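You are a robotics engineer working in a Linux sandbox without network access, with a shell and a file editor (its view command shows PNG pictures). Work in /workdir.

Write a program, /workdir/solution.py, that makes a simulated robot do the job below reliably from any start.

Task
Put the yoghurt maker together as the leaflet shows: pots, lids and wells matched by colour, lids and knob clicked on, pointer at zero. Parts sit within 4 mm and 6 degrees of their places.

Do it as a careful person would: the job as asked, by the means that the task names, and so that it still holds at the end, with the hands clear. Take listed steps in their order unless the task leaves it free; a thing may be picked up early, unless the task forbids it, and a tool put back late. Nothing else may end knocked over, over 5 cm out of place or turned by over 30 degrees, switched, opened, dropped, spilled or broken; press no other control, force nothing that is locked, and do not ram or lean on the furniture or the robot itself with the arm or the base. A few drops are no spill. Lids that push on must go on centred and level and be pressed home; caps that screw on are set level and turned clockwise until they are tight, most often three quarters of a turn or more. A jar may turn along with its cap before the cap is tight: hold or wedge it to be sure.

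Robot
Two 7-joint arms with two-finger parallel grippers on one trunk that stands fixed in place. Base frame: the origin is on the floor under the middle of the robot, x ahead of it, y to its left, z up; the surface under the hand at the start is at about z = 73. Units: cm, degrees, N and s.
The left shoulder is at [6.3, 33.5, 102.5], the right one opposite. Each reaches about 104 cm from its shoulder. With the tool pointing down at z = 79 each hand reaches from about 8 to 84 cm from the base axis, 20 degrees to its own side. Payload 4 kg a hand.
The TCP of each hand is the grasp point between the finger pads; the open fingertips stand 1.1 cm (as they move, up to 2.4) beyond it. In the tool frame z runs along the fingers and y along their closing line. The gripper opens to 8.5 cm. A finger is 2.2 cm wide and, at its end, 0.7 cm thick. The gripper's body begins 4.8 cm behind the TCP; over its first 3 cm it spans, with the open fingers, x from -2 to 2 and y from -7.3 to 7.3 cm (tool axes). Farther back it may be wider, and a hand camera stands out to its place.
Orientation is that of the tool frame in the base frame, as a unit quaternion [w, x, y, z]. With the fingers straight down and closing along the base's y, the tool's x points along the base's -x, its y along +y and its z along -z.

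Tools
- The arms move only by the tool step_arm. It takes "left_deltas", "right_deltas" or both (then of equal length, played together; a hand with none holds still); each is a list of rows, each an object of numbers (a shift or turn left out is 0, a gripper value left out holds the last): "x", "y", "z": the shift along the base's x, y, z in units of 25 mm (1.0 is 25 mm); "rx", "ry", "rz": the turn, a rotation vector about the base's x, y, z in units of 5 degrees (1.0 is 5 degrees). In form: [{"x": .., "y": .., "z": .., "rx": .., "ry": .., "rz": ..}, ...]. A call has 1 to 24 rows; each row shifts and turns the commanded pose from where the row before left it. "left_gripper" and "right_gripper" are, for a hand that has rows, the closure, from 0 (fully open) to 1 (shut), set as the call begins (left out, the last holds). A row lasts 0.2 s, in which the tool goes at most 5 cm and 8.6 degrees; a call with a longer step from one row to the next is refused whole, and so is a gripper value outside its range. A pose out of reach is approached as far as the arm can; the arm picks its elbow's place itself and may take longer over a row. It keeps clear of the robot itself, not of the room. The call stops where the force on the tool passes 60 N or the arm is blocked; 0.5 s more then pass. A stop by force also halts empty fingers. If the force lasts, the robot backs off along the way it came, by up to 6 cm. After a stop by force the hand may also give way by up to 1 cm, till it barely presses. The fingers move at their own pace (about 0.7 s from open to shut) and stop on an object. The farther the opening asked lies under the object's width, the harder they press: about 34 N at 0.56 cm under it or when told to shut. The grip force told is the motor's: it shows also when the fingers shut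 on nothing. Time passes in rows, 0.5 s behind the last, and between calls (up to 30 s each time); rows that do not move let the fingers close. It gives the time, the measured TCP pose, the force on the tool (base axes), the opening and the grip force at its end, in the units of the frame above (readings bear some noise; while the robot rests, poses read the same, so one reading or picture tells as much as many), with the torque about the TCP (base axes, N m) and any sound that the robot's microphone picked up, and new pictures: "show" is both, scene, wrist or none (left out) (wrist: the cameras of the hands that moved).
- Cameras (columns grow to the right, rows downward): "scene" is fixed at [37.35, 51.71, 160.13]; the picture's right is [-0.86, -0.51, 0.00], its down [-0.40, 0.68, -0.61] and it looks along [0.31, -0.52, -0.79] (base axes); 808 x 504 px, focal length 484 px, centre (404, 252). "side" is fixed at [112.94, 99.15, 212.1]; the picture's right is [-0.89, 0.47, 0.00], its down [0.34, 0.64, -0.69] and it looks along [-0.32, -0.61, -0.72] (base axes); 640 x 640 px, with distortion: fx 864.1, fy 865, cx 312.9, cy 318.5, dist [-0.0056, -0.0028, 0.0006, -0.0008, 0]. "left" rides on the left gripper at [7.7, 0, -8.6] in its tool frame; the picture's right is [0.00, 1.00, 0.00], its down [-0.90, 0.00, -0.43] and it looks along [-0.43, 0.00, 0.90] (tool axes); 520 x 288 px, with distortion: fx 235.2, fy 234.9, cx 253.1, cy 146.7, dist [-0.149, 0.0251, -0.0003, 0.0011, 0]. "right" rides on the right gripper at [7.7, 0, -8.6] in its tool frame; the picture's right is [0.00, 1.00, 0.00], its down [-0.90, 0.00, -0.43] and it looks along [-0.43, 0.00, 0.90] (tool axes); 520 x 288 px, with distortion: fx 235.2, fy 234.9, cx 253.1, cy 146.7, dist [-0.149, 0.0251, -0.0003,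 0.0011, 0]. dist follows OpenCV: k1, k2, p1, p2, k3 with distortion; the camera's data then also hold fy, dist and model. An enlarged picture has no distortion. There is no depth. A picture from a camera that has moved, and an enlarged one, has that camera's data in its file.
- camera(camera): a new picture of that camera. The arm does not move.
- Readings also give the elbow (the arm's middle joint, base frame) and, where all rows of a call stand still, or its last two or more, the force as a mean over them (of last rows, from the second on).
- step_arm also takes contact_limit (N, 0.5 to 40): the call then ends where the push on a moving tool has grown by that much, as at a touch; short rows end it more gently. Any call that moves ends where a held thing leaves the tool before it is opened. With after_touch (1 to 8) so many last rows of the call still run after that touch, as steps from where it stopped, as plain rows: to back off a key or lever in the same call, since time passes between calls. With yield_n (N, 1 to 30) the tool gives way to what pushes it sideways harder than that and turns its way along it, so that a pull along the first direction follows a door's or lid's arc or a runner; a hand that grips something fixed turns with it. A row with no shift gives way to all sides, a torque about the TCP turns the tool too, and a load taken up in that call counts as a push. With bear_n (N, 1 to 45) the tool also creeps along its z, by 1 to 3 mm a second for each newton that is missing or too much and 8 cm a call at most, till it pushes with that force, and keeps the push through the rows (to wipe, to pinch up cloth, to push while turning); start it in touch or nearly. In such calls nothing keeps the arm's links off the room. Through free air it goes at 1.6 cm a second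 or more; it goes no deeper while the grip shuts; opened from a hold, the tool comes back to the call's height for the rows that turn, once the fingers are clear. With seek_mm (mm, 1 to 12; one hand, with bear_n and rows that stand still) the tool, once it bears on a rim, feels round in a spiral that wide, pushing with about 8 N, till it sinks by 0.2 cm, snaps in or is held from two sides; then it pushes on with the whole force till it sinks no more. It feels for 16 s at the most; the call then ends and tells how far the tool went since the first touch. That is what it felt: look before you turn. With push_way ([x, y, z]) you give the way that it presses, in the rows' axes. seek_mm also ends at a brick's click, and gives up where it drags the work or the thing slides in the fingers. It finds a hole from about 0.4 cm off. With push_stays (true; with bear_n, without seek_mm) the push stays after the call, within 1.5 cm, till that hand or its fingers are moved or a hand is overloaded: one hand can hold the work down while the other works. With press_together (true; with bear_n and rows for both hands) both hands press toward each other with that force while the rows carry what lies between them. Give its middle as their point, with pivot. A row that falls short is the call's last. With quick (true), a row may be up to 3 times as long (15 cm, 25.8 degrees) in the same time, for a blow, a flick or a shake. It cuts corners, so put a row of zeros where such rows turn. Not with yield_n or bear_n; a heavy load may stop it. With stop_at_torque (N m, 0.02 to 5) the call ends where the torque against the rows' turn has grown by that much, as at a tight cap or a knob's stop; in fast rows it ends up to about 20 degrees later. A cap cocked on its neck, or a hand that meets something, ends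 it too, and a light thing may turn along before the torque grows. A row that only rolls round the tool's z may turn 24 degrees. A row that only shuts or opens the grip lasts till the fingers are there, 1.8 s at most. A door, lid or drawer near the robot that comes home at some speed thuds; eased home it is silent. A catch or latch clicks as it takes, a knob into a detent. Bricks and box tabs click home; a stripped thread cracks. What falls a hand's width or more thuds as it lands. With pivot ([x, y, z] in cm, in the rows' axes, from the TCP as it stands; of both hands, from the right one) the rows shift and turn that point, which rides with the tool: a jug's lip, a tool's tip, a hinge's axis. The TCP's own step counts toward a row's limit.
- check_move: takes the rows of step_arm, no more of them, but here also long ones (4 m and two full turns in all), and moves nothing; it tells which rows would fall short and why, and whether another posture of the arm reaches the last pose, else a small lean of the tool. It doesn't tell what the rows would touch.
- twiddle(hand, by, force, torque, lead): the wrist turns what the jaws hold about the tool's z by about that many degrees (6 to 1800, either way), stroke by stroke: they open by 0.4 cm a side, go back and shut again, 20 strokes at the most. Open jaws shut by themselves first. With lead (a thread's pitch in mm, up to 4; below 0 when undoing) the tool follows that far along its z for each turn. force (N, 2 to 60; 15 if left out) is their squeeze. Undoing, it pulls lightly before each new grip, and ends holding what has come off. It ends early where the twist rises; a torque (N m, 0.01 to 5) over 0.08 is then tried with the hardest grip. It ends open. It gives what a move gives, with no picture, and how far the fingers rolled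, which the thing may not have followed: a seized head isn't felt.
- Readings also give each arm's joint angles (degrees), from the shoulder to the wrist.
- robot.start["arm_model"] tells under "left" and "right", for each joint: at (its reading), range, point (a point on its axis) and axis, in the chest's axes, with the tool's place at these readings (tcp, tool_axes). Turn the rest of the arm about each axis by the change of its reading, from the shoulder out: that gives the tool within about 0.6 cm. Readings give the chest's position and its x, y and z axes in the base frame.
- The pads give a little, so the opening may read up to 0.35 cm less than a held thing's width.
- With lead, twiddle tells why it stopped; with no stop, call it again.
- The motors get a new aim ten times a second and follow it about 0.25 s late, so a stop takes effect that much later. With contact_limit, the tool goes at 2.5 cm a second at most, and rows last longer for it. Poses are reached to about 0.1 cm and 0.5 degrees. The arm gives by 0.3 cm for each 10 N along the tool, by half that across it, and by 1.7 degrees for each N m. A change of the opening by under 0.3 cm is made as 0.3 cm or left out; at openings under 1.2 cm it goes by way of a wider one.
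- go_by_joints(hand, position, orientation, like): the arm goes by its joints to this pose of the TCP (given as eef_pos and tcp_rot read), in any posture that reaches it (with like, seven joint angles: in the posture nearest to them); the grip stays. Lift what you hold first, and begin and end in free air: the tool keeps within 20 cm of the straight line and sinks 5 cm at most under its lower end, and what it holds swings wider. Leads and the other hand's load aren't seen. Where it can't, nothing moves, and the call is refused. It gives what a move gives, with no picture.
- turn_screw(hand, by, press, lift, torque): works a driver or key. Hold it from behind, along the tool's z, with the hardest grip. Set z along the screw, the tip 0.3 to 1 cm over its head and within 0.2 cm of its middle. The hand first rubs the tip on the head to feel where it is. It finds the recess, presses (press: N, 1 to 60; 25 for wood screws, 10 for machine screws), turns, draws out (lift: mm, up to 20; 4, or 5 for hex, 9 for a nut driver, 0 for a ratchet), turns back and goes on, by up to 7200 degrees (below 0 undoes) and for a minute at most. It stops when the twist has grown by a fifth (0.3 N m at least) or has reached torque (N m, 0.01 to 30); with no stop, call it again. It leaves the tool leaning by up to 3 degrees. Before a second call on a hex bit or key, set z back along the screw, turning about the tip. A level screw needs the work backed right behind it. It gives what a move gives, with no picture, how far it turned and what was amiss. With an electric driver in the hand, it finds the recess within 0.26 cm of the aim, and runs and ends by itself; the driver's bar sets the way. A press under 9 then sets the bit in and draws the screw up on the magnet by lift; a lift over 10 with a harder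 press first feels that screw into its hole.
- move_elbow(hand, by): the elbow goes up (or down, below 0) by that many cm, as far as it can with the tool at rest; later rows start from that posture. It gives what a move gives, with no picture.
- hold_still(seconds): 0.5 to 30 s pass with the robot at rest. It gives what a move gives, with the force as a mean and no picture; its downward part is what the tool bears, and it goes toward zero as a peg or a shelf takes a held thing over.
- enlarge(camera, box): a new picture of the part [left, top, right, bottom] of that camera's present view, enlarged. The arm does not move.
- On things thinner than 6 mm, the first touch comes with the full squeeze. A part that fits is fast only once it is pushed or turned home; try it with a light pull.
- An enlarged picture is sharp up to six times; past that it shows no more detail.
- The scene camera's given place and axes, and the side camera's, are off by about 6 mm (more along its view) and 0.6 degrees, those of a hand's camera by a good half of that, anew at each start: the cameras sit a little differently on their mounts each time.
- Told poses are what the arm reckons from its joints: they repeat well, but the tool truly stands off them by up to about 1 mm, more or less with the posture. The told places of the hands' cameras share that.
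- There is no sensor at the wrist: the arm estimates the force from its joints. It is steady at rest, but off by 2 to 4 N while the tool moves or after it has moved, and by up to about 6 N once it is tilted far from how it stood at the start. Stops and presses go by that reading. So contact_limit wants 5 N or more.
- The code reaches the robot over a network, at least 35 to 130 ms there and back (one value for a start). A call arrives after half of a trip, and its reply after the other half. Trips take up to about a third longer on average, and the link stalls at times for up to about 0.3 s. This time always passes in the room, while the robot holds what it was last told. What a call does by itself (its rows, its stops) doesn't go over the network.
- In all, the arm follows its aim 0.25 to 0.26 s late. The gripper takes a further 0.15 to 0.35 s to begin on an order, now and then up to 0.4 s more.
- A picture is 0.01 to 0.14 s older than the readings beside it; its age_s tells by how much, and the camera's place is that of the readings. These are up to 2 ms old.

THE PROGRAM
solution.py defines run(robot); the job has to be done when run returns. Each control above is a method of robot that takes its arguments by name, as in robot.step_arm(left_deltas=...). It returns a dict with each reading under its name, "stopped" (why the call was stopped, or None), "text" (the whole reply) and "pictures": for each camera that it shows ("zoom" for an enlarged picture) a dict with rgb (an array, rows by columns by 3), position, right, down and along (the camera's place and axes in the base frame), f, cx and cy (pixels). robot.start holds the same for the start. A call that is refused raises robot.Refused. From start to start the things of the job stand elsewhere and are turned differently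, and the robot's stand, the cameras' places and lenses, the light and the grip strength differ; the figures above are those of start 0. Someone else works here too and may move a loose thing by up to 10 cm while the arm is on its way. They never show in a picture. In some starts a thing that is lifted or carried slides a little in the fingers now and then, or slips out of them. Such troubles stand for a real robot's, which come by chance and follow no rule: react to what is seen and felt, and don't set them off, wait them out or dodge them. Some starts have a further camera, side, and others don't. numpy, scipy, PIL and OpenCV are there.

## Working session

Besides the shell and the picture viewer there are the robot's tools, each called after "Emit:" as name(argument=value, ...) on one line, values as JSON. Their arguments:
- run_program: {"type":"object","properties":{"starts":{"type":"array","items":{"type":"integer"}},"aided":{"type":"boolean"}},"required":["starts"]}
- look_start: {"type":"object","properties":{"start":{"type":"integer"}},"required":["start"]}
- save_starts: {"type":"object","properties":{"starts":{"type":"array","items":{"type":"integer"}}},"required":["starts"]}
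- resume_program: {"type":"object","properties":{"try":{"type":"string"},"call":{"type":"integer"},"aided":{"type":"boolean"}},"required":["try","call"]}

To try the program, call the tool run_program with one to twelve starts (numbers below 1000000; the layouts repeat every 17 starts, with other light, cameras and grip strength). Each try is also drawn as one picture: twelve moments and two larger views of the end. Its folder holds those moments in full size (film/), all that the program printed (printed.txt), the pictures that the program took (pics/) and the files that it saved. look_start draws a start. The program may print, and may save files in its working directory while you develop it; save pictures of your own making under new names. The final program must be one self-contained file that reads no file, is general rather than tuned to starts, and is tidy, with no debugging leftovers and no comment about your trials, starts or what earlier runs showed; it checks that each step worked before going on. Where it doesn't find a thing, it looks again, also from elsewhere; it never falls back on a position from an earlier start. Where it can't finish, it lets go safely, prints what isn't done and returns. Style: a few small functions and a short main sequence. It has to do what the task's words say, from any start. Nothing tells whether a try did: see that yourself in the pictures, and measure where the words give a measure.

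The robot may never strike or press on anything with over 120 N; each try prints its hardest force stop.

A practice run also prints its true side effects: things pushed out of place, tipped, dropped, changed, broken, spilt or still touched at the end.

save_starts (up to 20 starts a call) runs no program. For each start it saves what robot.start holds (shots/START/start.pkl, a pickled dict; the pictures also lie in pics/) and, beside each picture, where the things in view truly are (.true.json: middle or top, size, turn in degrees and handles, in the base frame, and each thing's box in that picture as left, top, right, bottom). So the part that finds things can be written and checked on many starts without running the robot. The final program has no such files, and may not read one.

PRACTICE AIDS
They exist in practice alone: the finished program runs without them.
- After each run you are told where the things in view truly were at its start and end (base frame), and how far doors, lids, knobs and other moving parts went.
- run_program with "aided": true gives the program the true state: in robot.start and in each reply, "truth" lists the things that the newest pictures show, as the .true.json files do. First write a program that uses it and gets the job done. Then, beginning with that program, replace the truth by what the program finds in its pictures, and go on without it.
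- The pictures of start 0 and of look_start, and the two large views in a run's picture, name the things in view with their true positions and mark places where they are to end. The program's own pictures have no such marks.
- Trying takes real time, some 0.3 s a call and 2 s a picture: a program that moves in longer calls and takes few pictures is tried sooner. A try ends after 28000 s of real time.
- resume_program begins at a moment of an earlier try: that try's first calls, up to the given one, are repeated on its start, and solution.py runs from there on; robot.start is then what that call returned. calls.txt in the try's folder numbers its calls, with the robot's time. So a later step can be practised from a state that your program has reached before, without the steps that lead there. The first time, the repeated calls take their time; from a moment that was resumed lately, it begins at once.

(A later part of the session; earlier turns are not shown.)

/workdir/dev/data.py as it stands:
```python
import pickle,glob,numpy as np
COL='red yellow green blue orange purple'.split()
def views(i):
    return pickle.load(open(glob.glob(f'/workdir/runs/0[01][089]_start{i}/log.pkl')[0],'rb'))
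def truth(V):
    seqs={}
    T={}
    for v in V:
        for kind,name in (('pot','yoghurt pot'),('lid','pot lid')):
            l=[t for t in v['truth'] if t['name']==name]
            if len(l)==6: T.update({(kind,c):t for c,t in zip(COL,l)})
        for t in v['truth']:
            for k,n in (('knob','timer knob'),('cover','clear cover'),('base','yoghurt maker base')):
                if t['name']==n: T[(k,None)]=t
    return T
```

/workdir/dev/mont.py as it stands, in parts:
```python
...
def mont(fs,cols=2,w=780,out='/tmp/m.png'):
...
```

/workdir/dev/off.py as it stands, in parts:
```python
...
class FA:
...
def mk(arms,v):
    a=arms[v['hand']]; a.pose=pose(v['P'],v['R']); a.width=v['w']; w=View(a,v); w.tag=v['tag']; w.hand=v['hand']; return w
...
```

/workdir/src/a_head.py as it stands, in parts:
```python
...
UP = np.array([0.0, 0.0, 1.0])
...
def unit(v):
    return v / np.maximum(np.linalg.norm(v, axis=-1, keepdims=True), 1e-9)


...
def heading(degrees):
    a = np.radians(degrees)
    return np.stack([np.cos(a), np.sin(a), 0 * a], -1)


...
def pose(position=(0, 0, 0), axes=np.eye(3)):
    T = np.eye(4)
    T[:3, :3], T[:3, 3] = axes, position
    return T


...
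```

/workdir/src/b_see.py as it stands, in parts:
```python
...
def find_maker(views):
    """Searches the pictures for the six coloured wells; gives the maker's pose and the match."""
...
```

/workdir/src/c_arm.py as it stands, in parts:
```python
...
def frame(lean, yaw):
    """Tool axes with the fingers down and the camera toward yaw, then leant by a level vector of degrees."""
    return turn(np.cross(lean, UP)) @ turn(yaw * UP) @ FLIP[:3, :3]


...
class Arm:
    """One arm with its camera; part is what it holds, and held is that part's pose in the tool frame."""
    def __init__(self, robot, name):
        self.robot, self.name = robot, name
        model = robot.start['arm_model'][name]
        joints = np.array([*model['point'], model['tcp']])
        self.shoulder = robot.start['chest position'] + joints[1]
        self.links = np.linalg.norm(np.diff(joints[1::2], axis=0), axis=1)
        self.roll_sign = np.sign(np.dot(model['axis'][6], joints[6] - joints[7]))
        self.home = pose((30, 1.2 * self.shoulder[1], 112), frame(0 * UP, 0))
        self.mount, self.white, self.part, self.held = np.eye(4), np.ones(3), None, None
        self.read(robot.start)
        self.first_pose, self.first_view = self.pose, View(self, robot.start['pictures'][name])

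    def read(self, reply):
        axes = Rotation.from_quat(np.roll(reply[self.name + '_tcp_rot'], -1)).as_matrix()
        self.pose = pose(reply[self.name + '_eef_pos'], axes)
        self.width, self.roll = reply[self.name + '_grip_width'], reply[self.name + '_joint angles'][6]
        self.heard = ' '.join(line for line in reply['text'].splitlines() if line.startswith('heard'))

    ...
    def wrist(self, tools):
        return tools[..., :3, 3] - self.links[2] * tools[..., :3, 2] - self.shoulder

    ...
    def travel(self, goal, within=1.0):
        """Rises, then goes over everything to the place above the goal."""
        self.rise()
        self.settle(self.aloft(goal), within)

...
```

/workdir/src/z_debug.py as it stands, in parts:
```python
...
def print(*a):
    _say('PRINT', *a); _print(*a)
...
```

```bash
cd /workdir; cat src/e_steps.py src/z_debug.py; cat dev/build.sh
```

```text
# ---------------------------------------------------------------- the steps

def scan(bench, arm):
    """Pictures of this arm's side of the table; after setbacks they are taken from elsewhere."""
    bench.use(arm)
    arm.rise()
    arm.grip(8.5)
    views, side, shift = [], np.sign(arm.shoulder[1]), bench.random.uniform(-1, 1, 3) * min(3 * bench.doubt, 5)
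    for x, y, lean in ((36, 40, 22), (58, 40, 30), (58, 20, 30), (58, 0, 30), (38, 0, 22), (36, 20, 22)):
        arm.travel(pose((x + shift[0], side * (y - abs(shift[1])), 106), frame(heading(0) * lean, 5 * shift[2])), 3)
        views.append(arm.look())
    return views


def learn_maker(bench):
    """Finds the maker and tunes both hand cameras on its wells; gives the pictures of the table."""
    table, found = [], []
    for arm in bench.arms:
        views = scan(bench, arm)
        maker, match = find_maker(table + views)
        if match < .15:
            raise Setback('the maker is not in sight')
        centre, close = maker[:3, 3], []
        out, reach = bearing(centre - arm.shoulder), np.linalg.norm((centre - arm.shoulder)[:2])
        for aside, roll, distance in ((-20, -45, 22), (0, -85, 11), (0, 85, 11), (20, 45, 22)):
            axes = frame(heading(out) * np.interp(reach, [40, 85], [0, 40]) + heading(out + 90) * aside, out + roll)
            arm.travel(pose(centre - distance * axes[:, 2], axes), 3)
            close.append(arm.look(centre, 10))
        maker, match = calibrate(arm, maker, views + close)
        if match < .15:
            raise Setback('the wells are not clearly seen')
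        table += views
        found.append(maker)
    bench.maker = pose(np.mean(found, 0)[:3, 3], turn(bearing(np.mean(found, 0)[:3, 0]) * UP))
    return table


def survey(bench):
    """Looks over the whole table and finds the maker and all parts that aren't seated yet."""
    if bench.maker is None:
        views = learn_maker(bench)
    else:
        views = [view for arm in bench.arms for view in scan(bench, arm)]
        maker, match = fit(bench.maker, wells_outline, 'dark', views, (1, .8, .6, .6), FLAT)
        if np.linalg.norm((maker - bench.maker)[:3, 3]) > .5:
            bench.maker = find_maker(views)[0]
    options = []
    for part in bench.parts:
        part.pose = bench.seats(part)[0] if part.done else None
        for match, T in [] if part.done else search(part, views, spots_of(part, views, bench.maker)):
            if match > .3 and part.kind == 'cover':
                T, shell = align_cover(T, views)
                match *= min(shell / .2, 1)
            options.append((match + .1 * (part.kind == 'lid'), part, T))
    for match, part, T in sorted(options, key=score, reverse=True):
        others = [other for other in bench.parts if other.pose is not None and 'cover' not in (part.kind, other.kind)]
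        if part.pose is None and match > .3 and all(part_distance(other, T[:3, 3]) > 0 or other.done and part.kind == 'lid' for other in others):
            part.pose = T


def inspect(bench, part):
    """Looks closely at the part from two sides and renews its pose."""
    if part.pose is None:
        raise Setback('it is not in sight')
    arm, tools = bench.plan_looks(part)
    bench.use(arm)
    centre, views, cover = part.pose[:3, 3], [], part.kind == 'cover'
    for tool in sorted(tools, key=arm.miss):
        arm.travel(tool, 2)
        if arm.width < 8:
            arm.grip(8.5)
        views.append(arm.look(centre, 16 if cover else 1.5 * part.radius + 2.5))
    match, T = refine(part, part.pose, views, FREE[:3] if cover else AXIAL)
    if match < .6 or part.kind == 'knob':
        match, T = max([(match + .03, T), *search(part, views, [centre])], key=score)
    if match < .3:
        raise Setback('it is not where it was')
    if cover:
        T = align_cover(T, views)[0]
    if angle(T[:3, 2], UP) < (2.5 if cover else 10):
        T = pose(T[:3, 3], swing(T[:3, 2], UP) @ T[:3, :3])
        T = refine(part, T, views, FREE[:3])[1]
    part.pose = align_knob(part, T, views) if part.kind == 'knob' else T


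def basis_in(T, shifts, turns=()):
    """A basis for fit from directions in the base frame."""
    return np.array([[*shift @ T[:3, :3], 0, 0, 0] for shift in shifts] + [[0, 0, 0, *axis @ T[:3, :3]] for axis in turns])


def pick(bench, arm, part, tool):
    """Takes a last look from just above the part, grips it and lifts it."""
    bench.use(arm)
    arm.travel(tool, .4)
    arm.grip(part.opening)
    hover = 3.3 + part.half * (1 if part.kind == 'pot' else .8)
    if arm.lower(raised(tool, hover)):
        raise Setback('something is in the way')
    view = arm.look(part.pose[:3, 3], part.radius + 3)
    match, T = refine(part, part.pose, [view], basis_in(part.pose, np.eye(3)[:2]))
    if match < .3 or np.linalg.norm((T - part.pose)[:3, 3]) > 1:
        raise Setback('it has moved')
    tool, part.pose = pose((T - part.pose)[:3, 3]) @ tool, T
    arm.settle(raised(tool, hover), .12)
    if arm.lower(tool) and arm.miss(tool) > .5:
        raise Setback('the fingers met something')
    arm.settle(tool, .15)
    arm.grip(0)
    if abs(arm.width - 2 * part.radius + .05) > .35:
        arm.grip(part.opening)
        raise Setback('the grip missed it')
    held = np.linalg.inv(arm.pose) @ part.pose
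    axis = held[:3, 2]
    arm.part, arm.held = part, pose(held[:3, 3] * [1, 0, 1], swing(axis, axis * [1, 0, 1]) @ held[:3, :3])
    arm.rise()


def check_grip(arm):
    """Looks at the held part and notes how it has slid in the fingers."""
    part, expected, (x, y, z) = arm.part, arm.pose @ arm.held, arm.pose[:3, :3].T
    if part.kind == 'cover':
        return
    views = [arm.look(expected[:3, 3], part.radius + 2.5)]
    guesses = [pose(shift * z) @ expected @ pose(axes=turn(tilt * y @ expected[:3, :3]))
               for shift, tilt in itertools.product((0, .8), (0, -15, 15))]
    match, T = max((refine(part, guess, views, basis_in(guess, (x, z), (y,))) for guess in guesses), key=score)
    if match > .35:
        arm.held = np.linalg.inv(arm.pose) @ (align_knob(part, T, views) if part.kind == 'knob' else T)


def carry(bench, arm, choices):
    """Brings the held part over the best of the poses that choices gives; gives the tool pose that puts it there."""
    arm.travel(bench.plan_place(arm, *choices()) @ np.linalg.inv(arm.held))
    check_grip(arm)
    tool = bench.plan_place(arm, *choices()) @ np.linalg.inv(arm.held)
    arm.travel(tool, .3)
    return tool


def let_go(arm):
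    part = arm.part
    part.pose = arm.pose @ arm.held
    arm.grip(part.opening)
    arm.rise()


def seat(bench, arm):
    """Lowers the held part into its seat, feels for the seat where it catches, and presses till it clicks."""
    part = arm.part
    for _ in range(3):
        tool = carry(bench, arm, lambda: (bench.seats(part),))
        if not arm.lower(raised(tool, 3)):
            arm.settle(raised(tool, 3))
            arm.lower(raised(tool, -1.2))
        for _ in range(3):
            height = (arm.pose - tool)[2, 3]
            if part.clicked or height > 2.6 or height < .5 and not part.snaps:
                break
            arm.step([{}] * 4, bear_n=30 if part.snaps else 10, seek_mm=6, push_way=[0, 0, -1])
        if part.clicked or (arm.pose - tool)[2, 3] < .5:
            return let_go(arm)
        arm.rise()
    raise Setback('it does not go into its seat')


def set_aside(bench, arm):
    """Sets the held part down on a free spot, upright if the grip allows."""
    part, (rests, costs) = arm.part, bench.rests(arm.part)
    arm.rise()
    tool = carry(bench, arm, lambda: (rests @ np.linalg.inv(square_up(arm.held, np.eye(3)[1])) @ arm.held, costs))
    arm.lower(raised(tool, -1))
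    if (arm.pose - tool)[2, 3] > 1:
        raise Setback('the spot is not free')
    let_go(arm)


def press_home(bench, part):
    """Presses a part that lies on its seat home with the shut fingertips."""
    options = []
    for arm, slant in itertools.product(bench.arms, (0, -15, 15, -30, 30)):
        axes = turn([0, slant, 0]) @ FLIP[:3, :3]
        tools = part.pose @ spins(range(0, 360, 30)) @ pose(part.half * UP - axes @ [np.sign(slant), 0, finger_reach(0)], axes)
        costs = bench.cost(arm, tools, part) + abs(slant) / 3
        options.append((costs.min(), arm, tools[costs.argmin()]))
    _, arm, tool = min(options, key=score)
    bench.use(arm)
    arm.travel(tool, .15)
    arm.grip(0)
    arm.lower(raised(tool, -1))
    if abs((arm.pose - tool)[2, 3]) > .8:
        raise Setback('the fingertips did not meet it')
    arm.step([{}] * 6, bear_n=40, push_way=[0, 0, -1])
    part.clicked = True
    arm.rise()


def is_seated(bench, part):
    gaps = np.linalg.inv(bench.seats(part)) @ part.pose
    twist = np.abs(bearing(gaps[:, :3, 0])).min() if part.symmetry > 15 else 0
    return np.abs(gaps[0, :3, 3]).max() < .55 and angle(gaps[0, :3, 2], UP) < 6 and twist < 4.5


def recover(bench):
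    """Frees the hands: sets down what they hold, if need be right where they are."""
    for arm in bench.arms:
        for _ in range(3):
            with contextlib.suppress(Setback):
                if arm.part:
                    set_aside(bench, arm)
        with contextlib.suppress(Setback):
            if arm.part:
                arm.lower(raised(arm.pose, TABLE - arm.pose[2, 3]))
                let_go(arm)
        arm.rise()


def install(bench, part):
    """Works on one part till a close look shows it seated; tells whether it is."""
    lost = part.pose is None
    for _ in range(12):
        try:
            if lost:
                survey(bench)
            lost = False
            inspect(bench, part)
            if not is_seated(bench, part):
                arm, tool, direct = bench.plan_grip(part)
                part.clicked = False
                pick(bench, arm, part, tool)
                (seat if direct else set_aside)(bench, arm)
            elif part.snaps and not part.clicked:
                press_home(bench, part)
            else:
                part.pose, part.done, bench.doubt = bench.seats(part)[0], True, 0
                return True
        except (Setback, bench.arms[0].robot.Refused) as reason:
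            print(f'{part.name}: {reason}; looking again')
            recover(bench)
            lost, bench.doubt = True, bench.doubt + 1
    return False


def run(robot):
    bench = Bench(robot)
    for part in bench.parts:
        if not install(bench, part):
            break
    recover(bench)
    for arm in bench.arms:
        arm.move(arm.home)
    missing = [part.name for part in bench.parts if not part.done]
    print('Not done: ' + ', '.join(missing) if missing else 'The yoghurt maker is put together.')


# ======================= dev logging =======================
import pickle as _pk, time as _time, traceback as _tb
_L = dict(views=[], events=[], truth=[], out=[], tag='start', clock=0, ncall=0, T={})
_NAMES = {'pot': 'yoghurt pot', 'lid': 'pot lid', 'knob': 'timer knob', 'cover': 'clear cover'}
_print = print
def _say(*a):
    _L['out'].append(f"[{_L['ncall']:3d} {_L['clock']:5.0f}] " + ' '.join(str(x) for x in a))
def print(*a):
    _say('PRINT', *a); _print(*a)
def _r(v, n=2): return np.round(np.asarray(v, float), n).tolist()
def _err(part, T):
    c = T[:3, 3] - (4.4 * T[:3, 2] if part.kind == 'cover' else 0)
    ts = [t for t in _L['truth'] if t['name'] == _NAMES[part.kind]]
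    if not ts: return f'at {_r(c,1)} tilt {angle(T[:3,2],UP):.0f}'
    t = min(ts, key=lambda t: np.linalg.norm(c - t['centre']))
    s = f"at {_r(c,1)} err {_r(c - t['centre'])} tilt {angle(T[:3,2],UP):.1f}/{t['tilt']}"
    if part.kind == 'knob': s += f" yawerr {wrap(bearing(T[:3,0]) - t['yaw'] - 180):.1f}"
    if part.kind == 'cover': s += f" yawerr {wrap(2 * (bearing(T[:3,1]) - t['yaw'])) / 2:.1f}"
    return s
class _Robot:
    def __init__(s, robot): s._r, s.start, s.Refused = robot, robot.start, robot.Refused
    def __getattr__(s, name):
        f = getattr(s._r, name)
        def call(**k):
            _L['ncall'] += 1
            r = f(**k); _L['clock'] = r.get('clock', _L['clock'])
            if r.get('pictures') and 'truth' in r: _L['truth'] = r['truth']
            if name == 'step_arm':
                h = 'left' if 'left_deltas' in k else 'right'
                heard = [l for l in r['text'].splitlines() if l.startswith('heard') or 'since the first touch' in l]
                if r['stopped'] or heard:
                    _say('     ', h, {a: b for a, b in k.items() if a in ('bear_n', 'contact_limit')}, r[h + '_eef_pos'], 'w', r[h + '_grip_width'], 'F', _r(r[h + '_contact_force'], 0), heard, (r['stopped'] or '')[:110])
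            return r
        return call
_look = Arm.look
def _look2(self, target=None, size=0):
    v = _look(self, target, size)
    _L['views'].append(dict(v.picture, tag=_L['tag'], hand=self.name, P=self.pose[:3, 3], R=self.pose[:3, :3], w=self.width, truth=_L['truth'], mount=self.mount, white=self.white, target=target, call=_L['ncall'], held=self.held if self.part else None,
                            poses={p.name: p.pose for p in _L['bench'].parts}, maker=_L['bench'].maker))
    return v
Arm.look = _look2
_binit = Bench.__init__
def _binit2(self, robot):
    _binit(self, robot); _L['bench'] = self
Bench.__init__ = _binit2
_refine = refine
def refine(part, T, views, basis=AXIAL):
    r = _refine(part, T, views, basis); _L['best'] = max(_L.get('best', 0), r[0]); return r
def _wrap(name, after):
    f = globals()[name]
    def g(*a):
        part = next((x for x in a if isinstance(x, Part)), None) or next((x.part for x in a if isinstance(x, Arm)), None)
        old = _L['tag']; _L['tag'] = (name, part.name if part else None); _L['best'] = 0; t = _time.process_time()
        arm = next((x for x in a if isinstance(x, Arm)), None); before = arm.held if arm else None
        try: r = f(*a)
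        except Exception as e:
            _say(name, part.name if part else '', 'RAISED', repr(e), f"best {_L['best']:.2f}"); raise
        finally: _L['tag'] = old
        _say(name, part.name if part else '', after(part, arm, before, r), f"best {_L['best']:.2f} cpu {_time.process_time() - t:.1f}")
        return r
    globals()[name] = g
_wrap('learn_maker', lambda p, a, b, r: f"maker {_r(_L['bench'].maker[:3,3])} yaw {bearing(_L['bench'].maker[:3,0]):.2f} mounts {[_r(x.mount[:3,3]) for x in _L['bench'].arms]}")
_wrap('survey', lambda p, a, b, r: '; '.join(f"{q.name} {None if q.pose is None else (_r(q.pose[:3,3],1), round(float(angle(q.pose[:3,2],UP))))}" for q in _L['bench'].parts if not q.done))
_wrap('inspect', lambda p, a, b, r: _err(p, p.pose) + f" seat {_r(p.pose[:3,3] - _L['bench'].seats(p)[0][:3,3]) if np.linalg.norm(p.pose[:3,3] - _L['bench'].seats(p)[0][:3,3]) < 3 else ''}")
_wrap('pick', lambda p, a, b, r: _err(p, p.pose) + f' w {a.width}')
_wrap('check_grip', lambda p, a, b, r: f"prior {_err(p, a.pose @ b)} | new {_err(p, a.pose @ a.held)} | d {_r((a.held - b)[:3,3])} {angle(a.held[:3,2], b[:3,2]):.1f}")
for _n in ('seat', 'set_aside', 'press_home'): _wrap(_n, lambda p, a, b, r: f"{_r(p.pose[:3,3] - _L['bench'].seats(p)[0][:3,3])} clicked {p.clicked}")
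_pg = Bench.plan_grip
def _pg2(self, part):
    t = _time.process_time(); arm, tool, direct = _pg(self, part); lean, yaw = lean_and_yaw(tool)
    _say('plan', part.name, arm.name, 'direct' if direct else 'ASIDE', 'lean', _r(lean[:2], 0), 'yaw', round(float(yaw)), f'cpu {_time.process_time() - t:.1f}')
    return arm, tool, direct
Bench.plan_grip = _pg2
_run = run
def run(robot):
    try: _run(_Robot(robot))
    except Exception: _say(_tb.format_exc()); _print(_tb.format_exc()[-600:])
    finally:
        open('log.txt', 'w').write('\n'.join(_L['out']) + '\n')
        for v in _L['views']: v['rgb'] = cv2.imencode('.png', v['rgb'])[1]
        _pk.dump(_L['views'], open('views.pkl', 'wb'))
#!/bin/sh
# build.sh [final]
cd /workdir
if [ "$1" = final ]; then cat src/[a-y]_*.py > solution.py; else cat src/[a-z]_*.py > solution.py; fi
python -c "import ast;ast.parse(open('solution.py').read())" && wc -l solution.py
```

```bash
cd /workdir; dev/build.sh
```

```text
1005 solution.py
```

Emit:
run_program(starts=[3], aided=true)

```text
start 3: the program ran to its end; ended at 320 s after 244 calls; force stops 0; side effects: none; picture: runs/012_start3/film.png
truly, at the start (base frame, cm): yoghurt pot middle [60.5, -23.0, 77.9], turned -90.0 degrees; yoghurt pot middle [50.6, -35.6, 77.9], turned 93.0 degrees; yoghurt pot middle [60.5, -14.5, 77.9], turned -90.0 degrees; yoghurt pot middle [51.5, -14.5, 77.9], turned -90.0 degrees; yoghurt pot middle [51.5, -23.0, 77.9], turned -90.0 degrees; yoghurt pot middle [60.7, -34.8, 77.9], turned -143.0 degrees; clear cover middle [54.3, 48.3, 79.7], turned 106.0 degrees; pot lid middle [44.4, 24.7, 75.2], turned -90.0 degrees; pot lid middle [39.5, -13.7, 75.2], turned 50.0 degrees; pot lid middle [36.9, -23.8, 75.2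], turned 33.0 degrees; pot lid middle [53.3, 24.7, 75.2], turned -90.0 degrees; pot lid middle [62.2, 24.7, 75.2], turned -90.0 degrees; pot lid middle [39.1, -33.4, 75.2], turned -46.0 degrees; timer knob middle [34.5, 10.4, 75.4], turned -87.0 degrees; yoghurt maker base middle [51.1, 5.5, 76.7], turned -90.0 degrees; yoghurt maker board middle [50.0, 5.5, 73.7], turned -90.0 degrees
truly, at the end (base frame, cm): yoghurt pot middle [60.5, -23.0, 77.9], turned -90.0 degrees; yoghurt pot middle [50.6, -35.6, 77.9], turned 93.0 degrees; yoghurt pot middle [60.5, -14.5, 77.9], turned -90.0 degrees; yoghurt pot middle [51.5, -14.5, 77.9], turned -90.0 degrees; yoghurt pot middle [51.5, -23.0, 77.9], turned -90.0 degrees; yoghurt pot middle [60.7, -34.8, 77.9], turned -143.0 degrees; clear cover middle [54.3, 48.3, 79.7], turned 106.0 degrees; pot lid middle [44.4, 24.7, 75.2], turned -90.0 degrees; pot lid middle [39.5, -13.7, 75.2], turned 50.0 degrees; pot lid middle [36.9, -23.8, 75.2], turned 33.0 degrees; pot lid middle [53.3, 24.7, 75.2], turned -90.0 degrees; pot lid middle [62.2, 24.7, 75.2], turned -90.0 degrees; pot lid middle [39.1, -33.4, 75.2], turned -46.0 degrees; timer knob middle [34.5, 10.4, 75.4], turned -87.0 degrees; yoghurt maker base middle [51.1, 5.5, 76.7], turned -90.0 degrees
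green pot: the maker is not in sight; looking again
green pot: the maker is not in sight; looking again
green pot: the left arm fell short; looking again
green pot: the left arm fell short; looking again
green pot: the left arm fell short; looking again
green pot: the right arm fell short; looking again
green pot: the right arm fell short; looking again
green pot: the right arm fell short; looking again
green pot: the right arm fell short; looking again
green pot: the right arm fell short; looking again
green pot: the right arm fell short; looking again
green pot: the right arm fell short; looking again
Not done: green pot, yellow pot, red pot, green lid, yellow lid, red lid, purple pot, orange pot, blue pot, purple lid, orange lid, blue lid, knob, cover
```

```bash
cd /workdir; cat runs/012_start3/log.txt | cut -c1-250 | head -60; head -60 runs/012_start3/calls.txt | cut -c1-200; cat dev/viz.py dev/mont.py dev/off.py
```

```text
[ 37    55] learn_maker  RAISED Setback('the maker is not in sight') best 0.00
[ 37    55] survey  RAISED Setback('the maker is not in sight') best 0.00
[ 37    55] PRINT green pot: the maker is not in sight; looking again
[ 73   100] learn_maker  RAISED Setback('the maker is not in sight') best 0.00
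[ 73   100] survey  RAISED Setback('the maker is not in sight') best 0.00
[ 73   100] PRINT green pot: the maker is not in sight; looking again
[106   145] learn_maker  RAISED Setback('the left arm fell short') best 0.00
[106   145] survey  RAISED Setback('the left arm fell short') best 0.00
[106   145] PRINT green pot: the left arm fell short; looking again
[139   188] learn_maker  RAISED Setback('the left arm fell short') best 0.00
[139   188] survey  RAISED Setback('the left arm fell short') best 0.00
[139   188] PRINT green pot: the left arm fell short; looking again
[142   194]       right {} [33.01, -39.36, 109.5] w 8.51 F [-2.0, -1.0, 0.0] [] stopped in row 4 (right hand): the arm was blocked (upper arm on something outside); the commanded pose is now
[143   196]       right {} [35.8, -39.08, 107.16] w 8.51 F [-0.0, -0.0, 1.0] [] stopped in row 5 (right hand): the arm was blocked (upper arm on something outside); the commanded pose is now
[173   234] learn_maker  RAISED Setback('the left arm fell short') best 0.00
[173   234] survey  RAISED Setback('the left arm fell short') best 0.00
[173   234] PRINT green pot: the left arm fell short; looking again
[196   267]       right {} [40.97, -22.4, 105.38] w 8.51 F [-0.0, -0.0, 1.0] [] stopped in row 9 (right hand): the arm was blocked; the commanded pose is now the measured one
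[197   268]       right {} [40.41, -23.03, 105.75] w 8.51 F [-1.0, 0.0, 0.0] [] stopped in row 2 (right hand): the arm was blocked; the commanded pose is now the measured one
[198   269]       right {} [39.66, -23.96, 106.18] w 8.51 F [-1.0, -1.0, 1.0] [] stopped in row 2 (right hand): the arm was blocked (upper arm on something outside); the commanded pose is now
[198   269] learn_maker  RAISED Setback('the right arm fell short') best 0.00
[198   269] survey  RAISED Setback('the right arm fell short') best 0.00
[198   269] PRINT green pot: the right arm fell short; looking again
[200   271]       right {} [39.5, -24.9, 106.14] w 8.51 F [-1.0, -1.0, 1.0] [] stopped in row 2 (right hand): the arm was blocked (upper arm on something outside); the commanded pose is now
[201   272]       right {} [39.57, -25.25, 106.14] w 8.51 F [-0.0, -0.0, 1.0] [] stopped in row 2 (right hand): the arm was blocked; the commanded pose is now the measured one
[202   273]       right {} [39.35, -25.84, 106.15] w 8.51 F [-1.0, -0.0, 2.0] [] stopped in row 2 (right hand): the arm was blocked (upper arm on something outside); the commanded pose is now
[202   273] learn_maker  RAISED Setback('the right arm fell short') best 0.00
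[202   273] survey  RAISED Setback('the right arm fell short') best 0.00
[202   273] PRINT green pot: the right arm fell short; looking again
[204   275]       right {} [39.09, -26.31, 106.2] w 8.51 F [-0.0, -1.0, 2.0] [] stopped in row 2 (right hand): the arm was blocked (upper arm on something outside); the commanded pose is now
[205   275]       right {} [38.85, -26.63, 106.22] w 8.51 F [-0.0, -1.0, 1.0] [] stopped in row 2 (right hand): the arm was blocked; the commanded pose is now the measured one
[206   276]       right {} [38.58, -27.22, 106.24] w 8.51 F [-0.0, -0.0, 1.0] [] stopped in row 2 (right hand): the arm was blocked; the commanded pose is now the measured one
[206   276] learn_maker  RAISED Setback('the right arm fell short') best 0.00
[206   276] survey  RAISED Setback('the right arm fell short') best 0.00
[206   276] PRINT green pot: the right arm fell short; looking again
[208   278]       right {} [38.28, -28.02, 106.31] w 8.51 F [-1.0, 1.0, -0.0] [] stopped in row 3 (right hand): the arm was blocked; the commanded pose is now the measured one
[209   279]       right {} [38.09, -28.47, 106.27] w 8.51 F [-1.0, 0.0, -0.0] [] stopped in row 2 (right hand): the arm was blocked; the commanded pose is now the measured one
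[210   280]       right {} [37.94, -28.84, 106.34] w 8.51 F [-1.0, 0.0, 0.0] [] stopped in row 2 (right hand): the arm was blocked (upper arm on something outside); the commanded pose is now
[210   280] learn_maker  RAISED Setback('the right arm fell short') best 0.00
[210   280] survey  RAISED Setback('the right arm fell short') best 0.00
[210   280] PRINT green pot: the right arm fell short; looking again
[212   282]       right {} [37.85, -29.42, 106.24] w 8.51 F [-1.0, 1.0, 0.0] [] stopped in row 2 (right hand): the arm was blocked; the commanded pose is now the measured one
[213   283]       right {} [37.61, -32.19, 106.25] w 8.51 F [-0.0, 0.0, 1.0] [] stopped in row 4 (right hand): the arm was blocked (upper arm on something outside); the commanded pose is now
[214   284]       right {} [37.31, -34.19, 106.13] w 8.51 F [-1.0, 1.0, 1.0] [] stopped in row 3 (right hand): the arm was blocked (upper arm on something outside); the commanded pose is now
[214   284] learn_maker  RAISED Setback('the right arm fell short') best 0.00
[214   284] survey  RAISED Setback('the right arm fell short') best 0.00
[214   284] PRINT green pot: the right arm fell short; looking again
[236   312]       right {} [41.69, -21.52, 104.98] w 8.51 F [-0.0, -1.0, 1.0] [] stopped in row 9 (right hand): the arm was blocked; the commanded pose is now the measured one
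[237   313]       right {} [41.23, -22.01, 105.25] w 8.51 F [-0.0, -0.0, 1.0] [] stopped in row 2 (right hand): the arm was blocked; the commanded pose is now the measured one
[238   314]       right {} [40.75, -22.32, 105.43] w 8.51 F [0.0, 0.0, 1.0] [] stopped in row 2 (right hand): the arm was blocked; the commanded pose is now the measured one
[238   314] learn_maker  RAISED Setback('the right arm fell short') best 0.00
[238   314] survey  RAISED Setback('the right arm fell short') best 0.00
[238   314] PRINT green pot: the right arm fell short; looking again
[240   316]       right {} [40.47, -22.4, 105.5] w 8.51 F [0.0, -0.0, 0.0] [] stopped in row 2 (right hand): the arm was blocked; the commanded pose is now the measured one
[241   317]       right {} [39.64, -23.39, 105.53] w 8.51 F [-1.0, -1.0, 1.0] [] stopped in row 2 (right hand): the arm was blocked (upper arm on something outside); the commanded pose is now
[242   318]       right {} [39.38, -23.67, 105.53] w 8.51 F [-0.0, -0.0, 1.0] [] stopped in row 2 (right hand): the arm was blocked (upper arm on something outside); the commanded pose is now
[242   318] learn_maker  RAISED Setback('the right arm fell short') best 0.00
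[242   318] survey  RAISED Setback('the right arm fell short') best 0.00
[242   318] PRINT green pot: the right arm fell short; looking again
[243   319]       right {} [38.9, -24.24, 105.87] w 8.51 F [-0.0, 0.0, 0.0] [] stopped in row 2 (right hand): the arm was blocked; the commanded pose is now the measured one
1 5.5 s step_arm
2 6.3 s step_arm
3 11.7 s step_arm
4 12.9 s step_arm
5 12.9 s camera
6 15.1 s step_arm
7 15.2 s camera
8 17.0 s step_arm
9 17.1 s camera
10 18.9 s step_arm
11 18.9 s camera
12 21.2 s step_arm
13 21.3 s camera
14 23.1 s step_arm
15 23.2 s camera
16 28.7 s step_arm
17 28.9 s enlarge
18 31.4 s step_arm
19 31.4 s enlarge
20 36.7 s step_arm
21 36.7 s enlarge
22 39.1 s step_arm
23 39.2 s enlarge
24 43.3 s step_arm
25 44.0 s step_arm
26 45.5 s step_arm
27 45.6 s camera
28 47.4 s step_arm
29 47.5 s camera
30 49.3 s step_arm
31 49.4 s camera
32 51.2 s step_arm
33 51.3 s camera
34 53.1 s step_arm
35 53.2 s camera
36 55.0 s step_arm
37 55.1 s camera
38 58.3 s step_arm
39 59.2 s step_arm
40 60.6 s step_arm
41 60.7 s camera
42 62.7 s step_arm
43 62.8 s camera
44 64.6 s step_arm
45 64.7 s camera
46 66.5 s step_arm
47 66.5 s camera
48 68.4 s step_arm
49 68.5 s camera
50 70.6 s step_arm
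51 70.7 s camera
52 74.1 s step_arm
53 74.2 s enlarge
54 76.6 s step_arm
55 76.7 s enlarge
56 81.9 s step_arm
57 82.0 s enlarge
58 84.4 s step_arm
59 84.5 s enlarge
60 88.3 s step_arm
from off import *; from mont import mont
def crop(v,T,outline,paint=None,size=6,px=200,c=None):
    c=T[:3,3] if c is None else c
    uv=v.project(c); r=np.linalg.norm(v.project(c+size*v.pose[:3,0])-uv); k=px/2/r
    M=np.array([[k,0,px/2-k*uv[0]],[0,k,px/2-k*uv[1]]])
    if paint:
        v.sample(paint,np.zeros((1,3))); m=v.maps[(paint,*v.arm.white)]; im=np.dstack([np.nan_to_num(m,nan=.3).clip(0,1)*255]*3).astype('u1')
    else: im=v.picture['rgb']
    im=cv2.warpAffine(im,M,(px,px),flags=cv2.INTER_LINEAR)
    pts=outline(T,v.pose[:3,3])[0]
    for p in v.project(pts)*k+M[:,2]:
        if np.abs(p).max()<1e4: cv2.circle(im,tuple(np.round(p*16).astype(int)),14,(255,0,255),-1,cv2.LINE_AA,4)
    return im
import sys
from PIL import Image, ImageDraw
def mont(fs,cols=2,w=780,out='/tmp/m.png'):
    ims=[Image.open(f).convert('RGB') if isinstance(f,str) else Image.fromarray(f) for f in fs]
    ims=[im.resize((w,int(im.height*w/im.width)),Image.LANCZOS) for im in ims]
    h=max(im.height for im in ims); rows=(len(ims)+cols-1)//cols
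    W=Image.new('RGB',(w*cols,h*rows))
    for j,im in enumerate(ims):
        if isinstance(fs[j],str): ImageDraw.Draw(im).text((3,3),'/'.join(fs[j].split('/')[-3:]),fill=(255,0,255))
        W.paste(im,((j%cols)*w,(j//cols)*h))
    W.save(out)
if __name__=='__main__': mont(sys.argv[3:],int(sys.argv[1]),int(sys.argv[2]))
import sys,pickle,importlib,types,glob; sys.path.insert(0,'/workdir/dev')
import numpy as np
from data import views as rawviews
S=types.ModuleType('S'); 
src=''.join(open(f).read() for f in sorted(glob.glob('/workdir/src/[a-y]_*.py')))
open('/tmp/S.py','w').write(src); sys.path.insert(0,'/tmp'); import S; from S import *
TRUTH=pickle.load(open('/workdir/dev/truth.pkl','rb'))
class FA:
    def __init__(s): s.mount=np.eye(4); s.white=np.ones(3)
def mk(arms,v):
    a=arms[v['hand']]; a.pose=pose(v['P'],v['R']); a.width=v['w']; w=View(a,v); w.tag=v['tag']; w.hand=v['hand']; return w
def prep(i):
    arms={'left':FA(),'right':FA()}; V=[mk(arms,v) for v in rawviews(i)]
    B=np.array(TRUTH[i][('base',None)]['centre'])+[2.3,0,2.3]; res=[]
    for h,a in arms.items():
        m,match=calibrate(a,pose(B+[.3,.3,0]),[v for v in V if v.hand==h and v.tag in('survey','base')]); res.append((m[:3,3]-B,bearing(m[:3,0]),match,a.mount[:3,3]))
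    return arms,V,res
def tcentre(i,k):
    t=TRUTH[i][k]; c=np.array(t['centre'])
    return c+[0,0,4.4] if k[0]=='cover' else c
```

View /workdir/runs/012_start3/film.png

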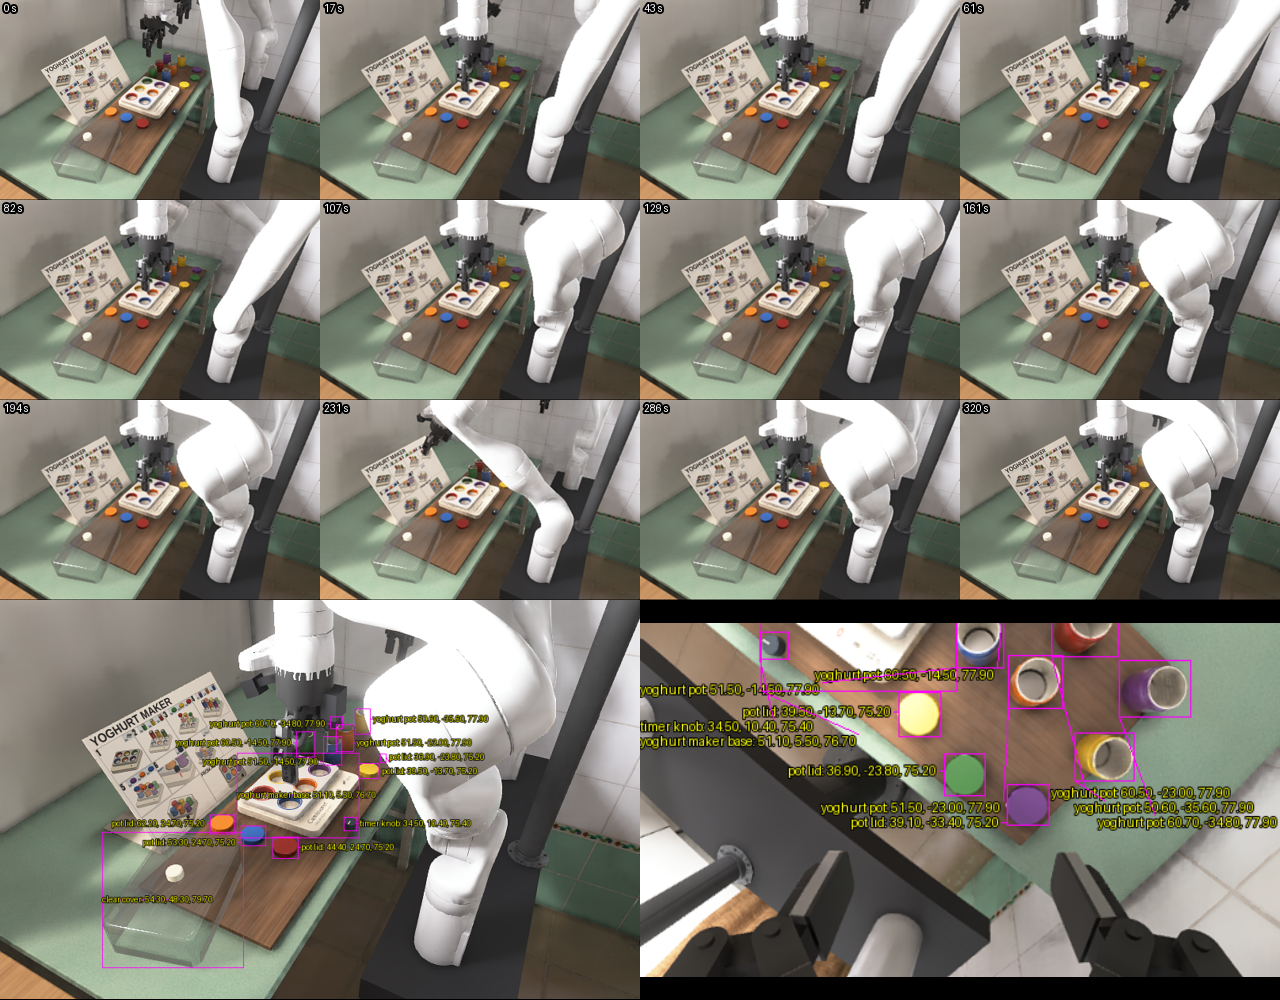

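```bash
cd /workdir; cat > dev/rv.py <<'EOF'
from off import *
import cv2
def load(run):
    L=pickle.load(open(f'/workdir/runs/{run}/views.pkl','rb'))
    arms={'left':FA(),'right':FA()}; V=[]
    for v in L:
        v['rgb']=cv2.imdecode(v['rgb'],1); w=mk(arms,v); w.d=v; V.append(w)
    for h,a in arms.items():
        last=[v for v in L if v['hand']==h]
        if last: a.mount,a.white=last[-1]['mount'],last[-1]['white']
    return arms,V
EOF
cat > /tmp/a.py <<'EOF'
import sys; sys.path.insert(0,'/workdir/dev')
from rv import *; from mont import mont
arms,V=load('012_start3')
for i,v in enumerate(V[:17]): print(i,v.hand,v.d['call'],v.d['P'].round(1),v.picture['rgb'].shape, v.d['mount'][:3,3].round(2), v.d['white'].round(2))
mont([v.picture['rgb'] for v in V[:16]],4,400)
arms['right'].mount=V[10].d['mount'] ;arms['right'].white=np.ones(3)
for a in arms.values(): a.mount=np.eye(4); a.white=np.ones(3)
print(find_maker(V[:6])); print(find_maker(V[10:16])); print(find_maker(V[:6]+V[10:16]))
EOF
OMP_NUM_THREADS=1 python /tmp/a.py; ls runs/012_start3; head -c 1500 runs/012_start3/printed.txt
```

```text
0 right 5 [ 35.9 -40.  106. ] (288, 520, 3) [0. 0. 0.] [1. 1. 1.]
1 right 7 [ 58. -40. 106.] (288, 520, 3) [0. 0. 0.] [1. 1. 1.]
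2 right 9 [ 58. -20. 106.] (288, 520, 3) [0. 0. 0.] [1. 1. 1.]
3 right 11 [ 58.  -0. 106.] (288, 520, 3) [0. 0. 0.] [1. 1. 1.]
4 right 13 [ 3.80e+01 -1.00e-01  1.06e+02] (288, 520, 3) [0. 0. 0.] [1. 1. 1.]
5 right 15 [ 36. -20. 106.] (288, 520, 3) [0. 0. 0.] [1. 1. 1.]
6 right 17 [43.3  6.7 98.4] (289, 520, 3) [0. 0. 0.] [1. 1. 1.]
7 right 19 [50.7  3.  89.4] (289, 520, 3) [0. 0. 0.] [1. 1. 1.]
8 right 21 [50.7  3.1 89.4] (289, 520, 3) [0. 0. 0.] [1. 1. 1.]
9 right 23 [52.7 -4.9 98.5] (289, 520, 3) [0. 0. 0.] [1. 1. 1.]
10 left 27 [ 36.   40.1 106. ] (288, 520, 3) [0. 0. 0.] [1. 1. 1.]
11 left 29 [ 58.  40. 106.] (288, 520, 3) [0. 0. 0.] [1. 1. 1.]
12 left 31 [ 58.   20.  105.9] (288, 520, 3) [0. 0. 0.] [1. 1. 1.]
13 left 33 [ 58.  -0. 106.] (288, 520, 3) [0. 0. 0.] [1. 1. 1.]
14 left 35 [ 38.  -0. 106.] (288, 520, 3) [0. 0. 0.] [1. 1. 1.]
15 left 37 [ 36.   20.1 106. ] (288, 520, 3) [0. 0. 0.] [1. 1. 1.]
16 right 41 [ 36.6 -38.6 106. ] (288, 520, 3) [-0.04 -0.02  0.16] [1.01 1.   0.99]
(array([[ 9.99997130e-01,  2.39592348e-03,  0.00000000e+00,
         5.34998744e+01],
       [-2.39592348e-03,  9.99997130e-01,  0.00000000e+00,
         5.37496469e+00],
       [ 0.00000000e+00,  0.00000000e+00,  1.00000000e+00,
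         7.90000000e+01],
       [ 0.00000000e+00,  0.00000000e+00,  0.00000000e+00,
         1.00000000e+00]]), 0.21104657649993896)
(array([[ 9.99997135e-01, -2.39386190e-03,  0.00000000e+00,
         5.27137638e+01],
       [ 2.39386190e-03,  9.99997135e-01,  0.00000000e+00,
         5.71537091e+00],
       [ 0.00000000e+00,  0.00000000e+00,  1.00000000e+00,
         7.90000000e+01],
       [ 0.00000000e+00,  0.00000000e+00,  0.00000000e+00,
         1.00000000e+00]]), 0.12664616107940674)
(array([[ 9.99998857e-01,  1.51167164e-03,  0.00000000e+00,
         5.34274134e+01],
       [-1.51167164e-03,  9.99998857e-01,  0.00000000e+00,
         5.37358069e+00],
       [ 0.00000000e+00,  0.00000000e+00,  1.00000000e+00,
         7.90000000e+01],
       [ 0.00000000e+00,  0.00000000e+00,  0.00000000e+00,
         1.00000000e+00]]), 0.13596253097057343)
calls.txt
film
film.png
log.txt
pics
printed.txt
solution.py
views.pkl
green pot: the maker is not in sight; looking again
green pot: the maker is not in sight; looking again
green pot: the left arm fell short; looking again
green pot: the left arm fell short; looking again
green pot: the left arm fell short; looking again
green pot: the right arm fell short; looking again
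green pot: the right arm fell short; looking again
green pot: the right arm fell short; looking again
green pot: the right arm fell short; looking again
green pot: the right arm fell short; looking again
green pot: the right arm fell short; looking again
green pot: the right arm fell short; looking again
Not done: green pot, yellow pot, red pot, green lid, yellow lid, red lid, purple pot, orange pot, blue pot, purple lid, orange lid, blue lid, knob, cover
```

View /tmp/m.png

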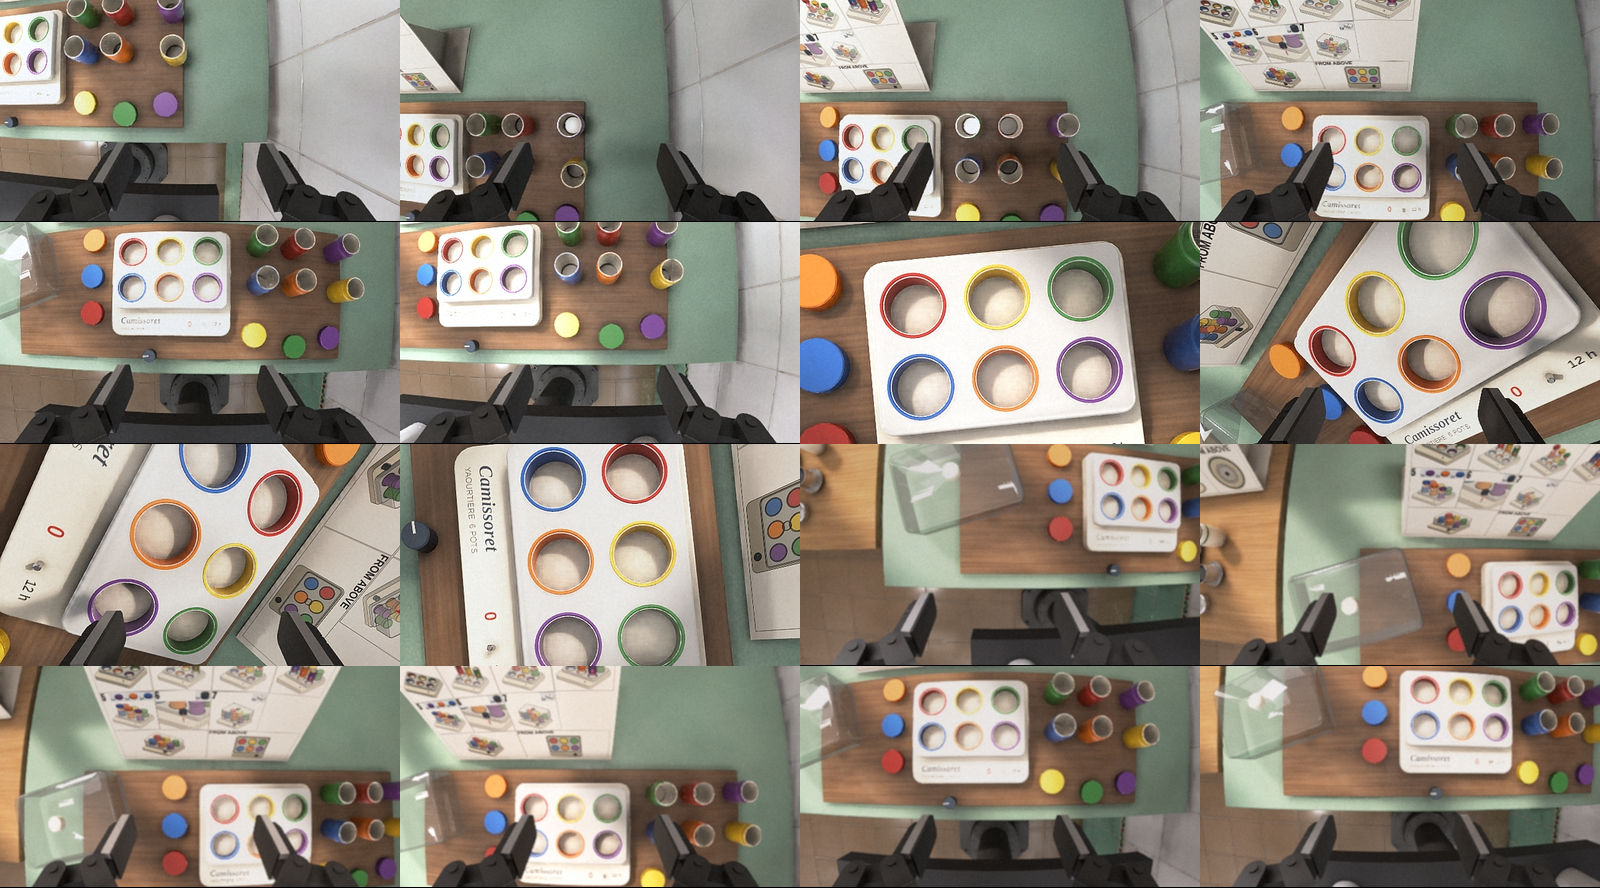

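```bash
cd /workdir; cat src/a_head.py src/b_see.py src/c_arm.py > solution.py; cat >> solution.py <<'EOF'

def run(robot):
    out=[]
    last={}
    class R:
        start=robot.start
        def step_arm(s,**k):
            r=robot.step_arm(**k); last['r']=r; return r
    def rep(arm,tag):
        r=last['r']; el=np.array(r[arm.name+'_elbow'])-arm.shoulder; w=unit(arm.wrist(arm.pose))
        up=unit(UP-w*w[2]); side=np.cross(up,w)
        out.append(f"{arm.name} {tag} t {r['clock']:.0f} pos {arm.pose[:3,3].round(0)} swivel {np.degrees(np.arctan2(el@side,el@up)):.0f} elbow {r[arm.name+'_elbow']} J {r[arm.name+'_joint angles']} {r['stopped']}")
    arms=[Arm(R(),'left'),Arm(R(),'right')]
    out.append(str(robot.start['arm_model']['left']))
    for arm in arms: arm.travel(arm.home); rep(arm,'home')
    for arm in arms:
        side=np.sign(arm.shoulder[1])
        for k in range(2):
            for x, y, lean in ((36, 40, 22), (58, 40, 30), (58, 20, 30), (58, 0, 30), (38, 0, 22), (36, 20, 22)):
                arm.travel(pose((x,side*y,106),frame(heading(0)*lean,0)),3); rep(arm,'scan')
            last['r']=robot.move_elbow(hand=arm.name,by=20); arm.read(last['r']); rep(arm,'ELBOW'); out.append(last['r']['text'][:200])
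        for yaw in (-90,90,0):
            arm.travel(pose((50,side*15,100),frame(0*UP,yaw)),3); rep(arm,'roll')
            last['r']=robot.move_elbow(hand=arm.name,by=20); arm.read(last['r']); rep(arm,'ELBOW')
        arm.travel(arm.home); rep(arm,'home')
    open('log.txt','w').write('\n'.join(out))
EOF
```

```text
(no output)
```

Emit:
run_program(starts=[3], aided=true)

```text
start 3: the program ran to its end; ended at 97 s after 44 calls; force stops 0; side effects: none; picture: runs/013_start3/film.png
truly, at the start (base frame, cm): yoghurt pot middle [60.5, -23.0, 77.9], turned -90.0 degrees; yoghurt pot middle [50.6, -35.6, 77.9], turned 93.0 degrees; yoghurt pot middle [60.5, -14.5, 77.9], turned -90.0 degrees; yoghurt pot middle [51.5, -14.5, 77.9], turned -90.0 degrees; yoghurt pot middle [51.5, -23.0, 77.9], turned -90.0 degrees; yoghurt pot middle [60.7, -34.8, 77.9], turned -143.0 degrees; clear cover middle [54.3, 48.3, 79.7], turned 106.0 degrees; pot lid middle [44.4, 24.7, 75.2], turned -90.0 degrees; pot lid middle [39.5, -13.7, 75.2], turned 50.0 degrees; pot lid middle [36.9, -23.8, 75.2], turned 33.0 degrees; pot lid middle [53.3, 24.7, 75.2], turned -90.0 degrees; pot lid middle [62.2, 24.7, 75.2], turned -90.0 degrees; pot lid middle [39.1, -33.4, 75.2], turned -46.0 degrees; timer knob middle [34.5, 10.4, 75.4], turned -87.0 degrees; yoghurt maker base middle [51.1, 5.5, 76.7], turned -90.0 degrees; yoghurt maker board middle [50.0, 5.5, 73.7], turned -90.0 degrees
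truly, at the end (base frame, cm): yoghurt pot middle [60.5, -23.0, 77.9], turned -90.0 degrees; yoghurt pot middle [50.6, -35.6, 77.9], turned 93.0 degrees; yoghurt pot middle [60.5, -14.5, 77.9], turned -90.0 degrees; yoghurt pot middle [51.5, -14.5, 77.9], turned -90.0 degrees; yoghurt pot middle [51.5, -23.0, 77.9], turned -90.0 degrees; yoghurt pot middle [60.7, -34.8, 77.9], turned -143.0 degrees; clear cover middle [54.3, 48.3, 79.7], turned 106.0 degrees; pot lid middle [44.4, 24.7, 75.2], turned -90.0 degrees; pot lid middle [39.5, -13.7, 75.2], turned 50.0 degrees; pot lid middle [36.9, -23.8, 75.2], turned 33.0 degrees; pot lid middle [53.3, 24.7, 75.2], turned -90.0 degrees; pot lid middle [62.2, 24.7, 75.2], turned -90.0 degrees; pot lid middle [39.1, -33.4, 75.2], turned -46.0 degrees; timer knob middle [34.5, 10.4, 75.4], turned -87.0 degrees
```

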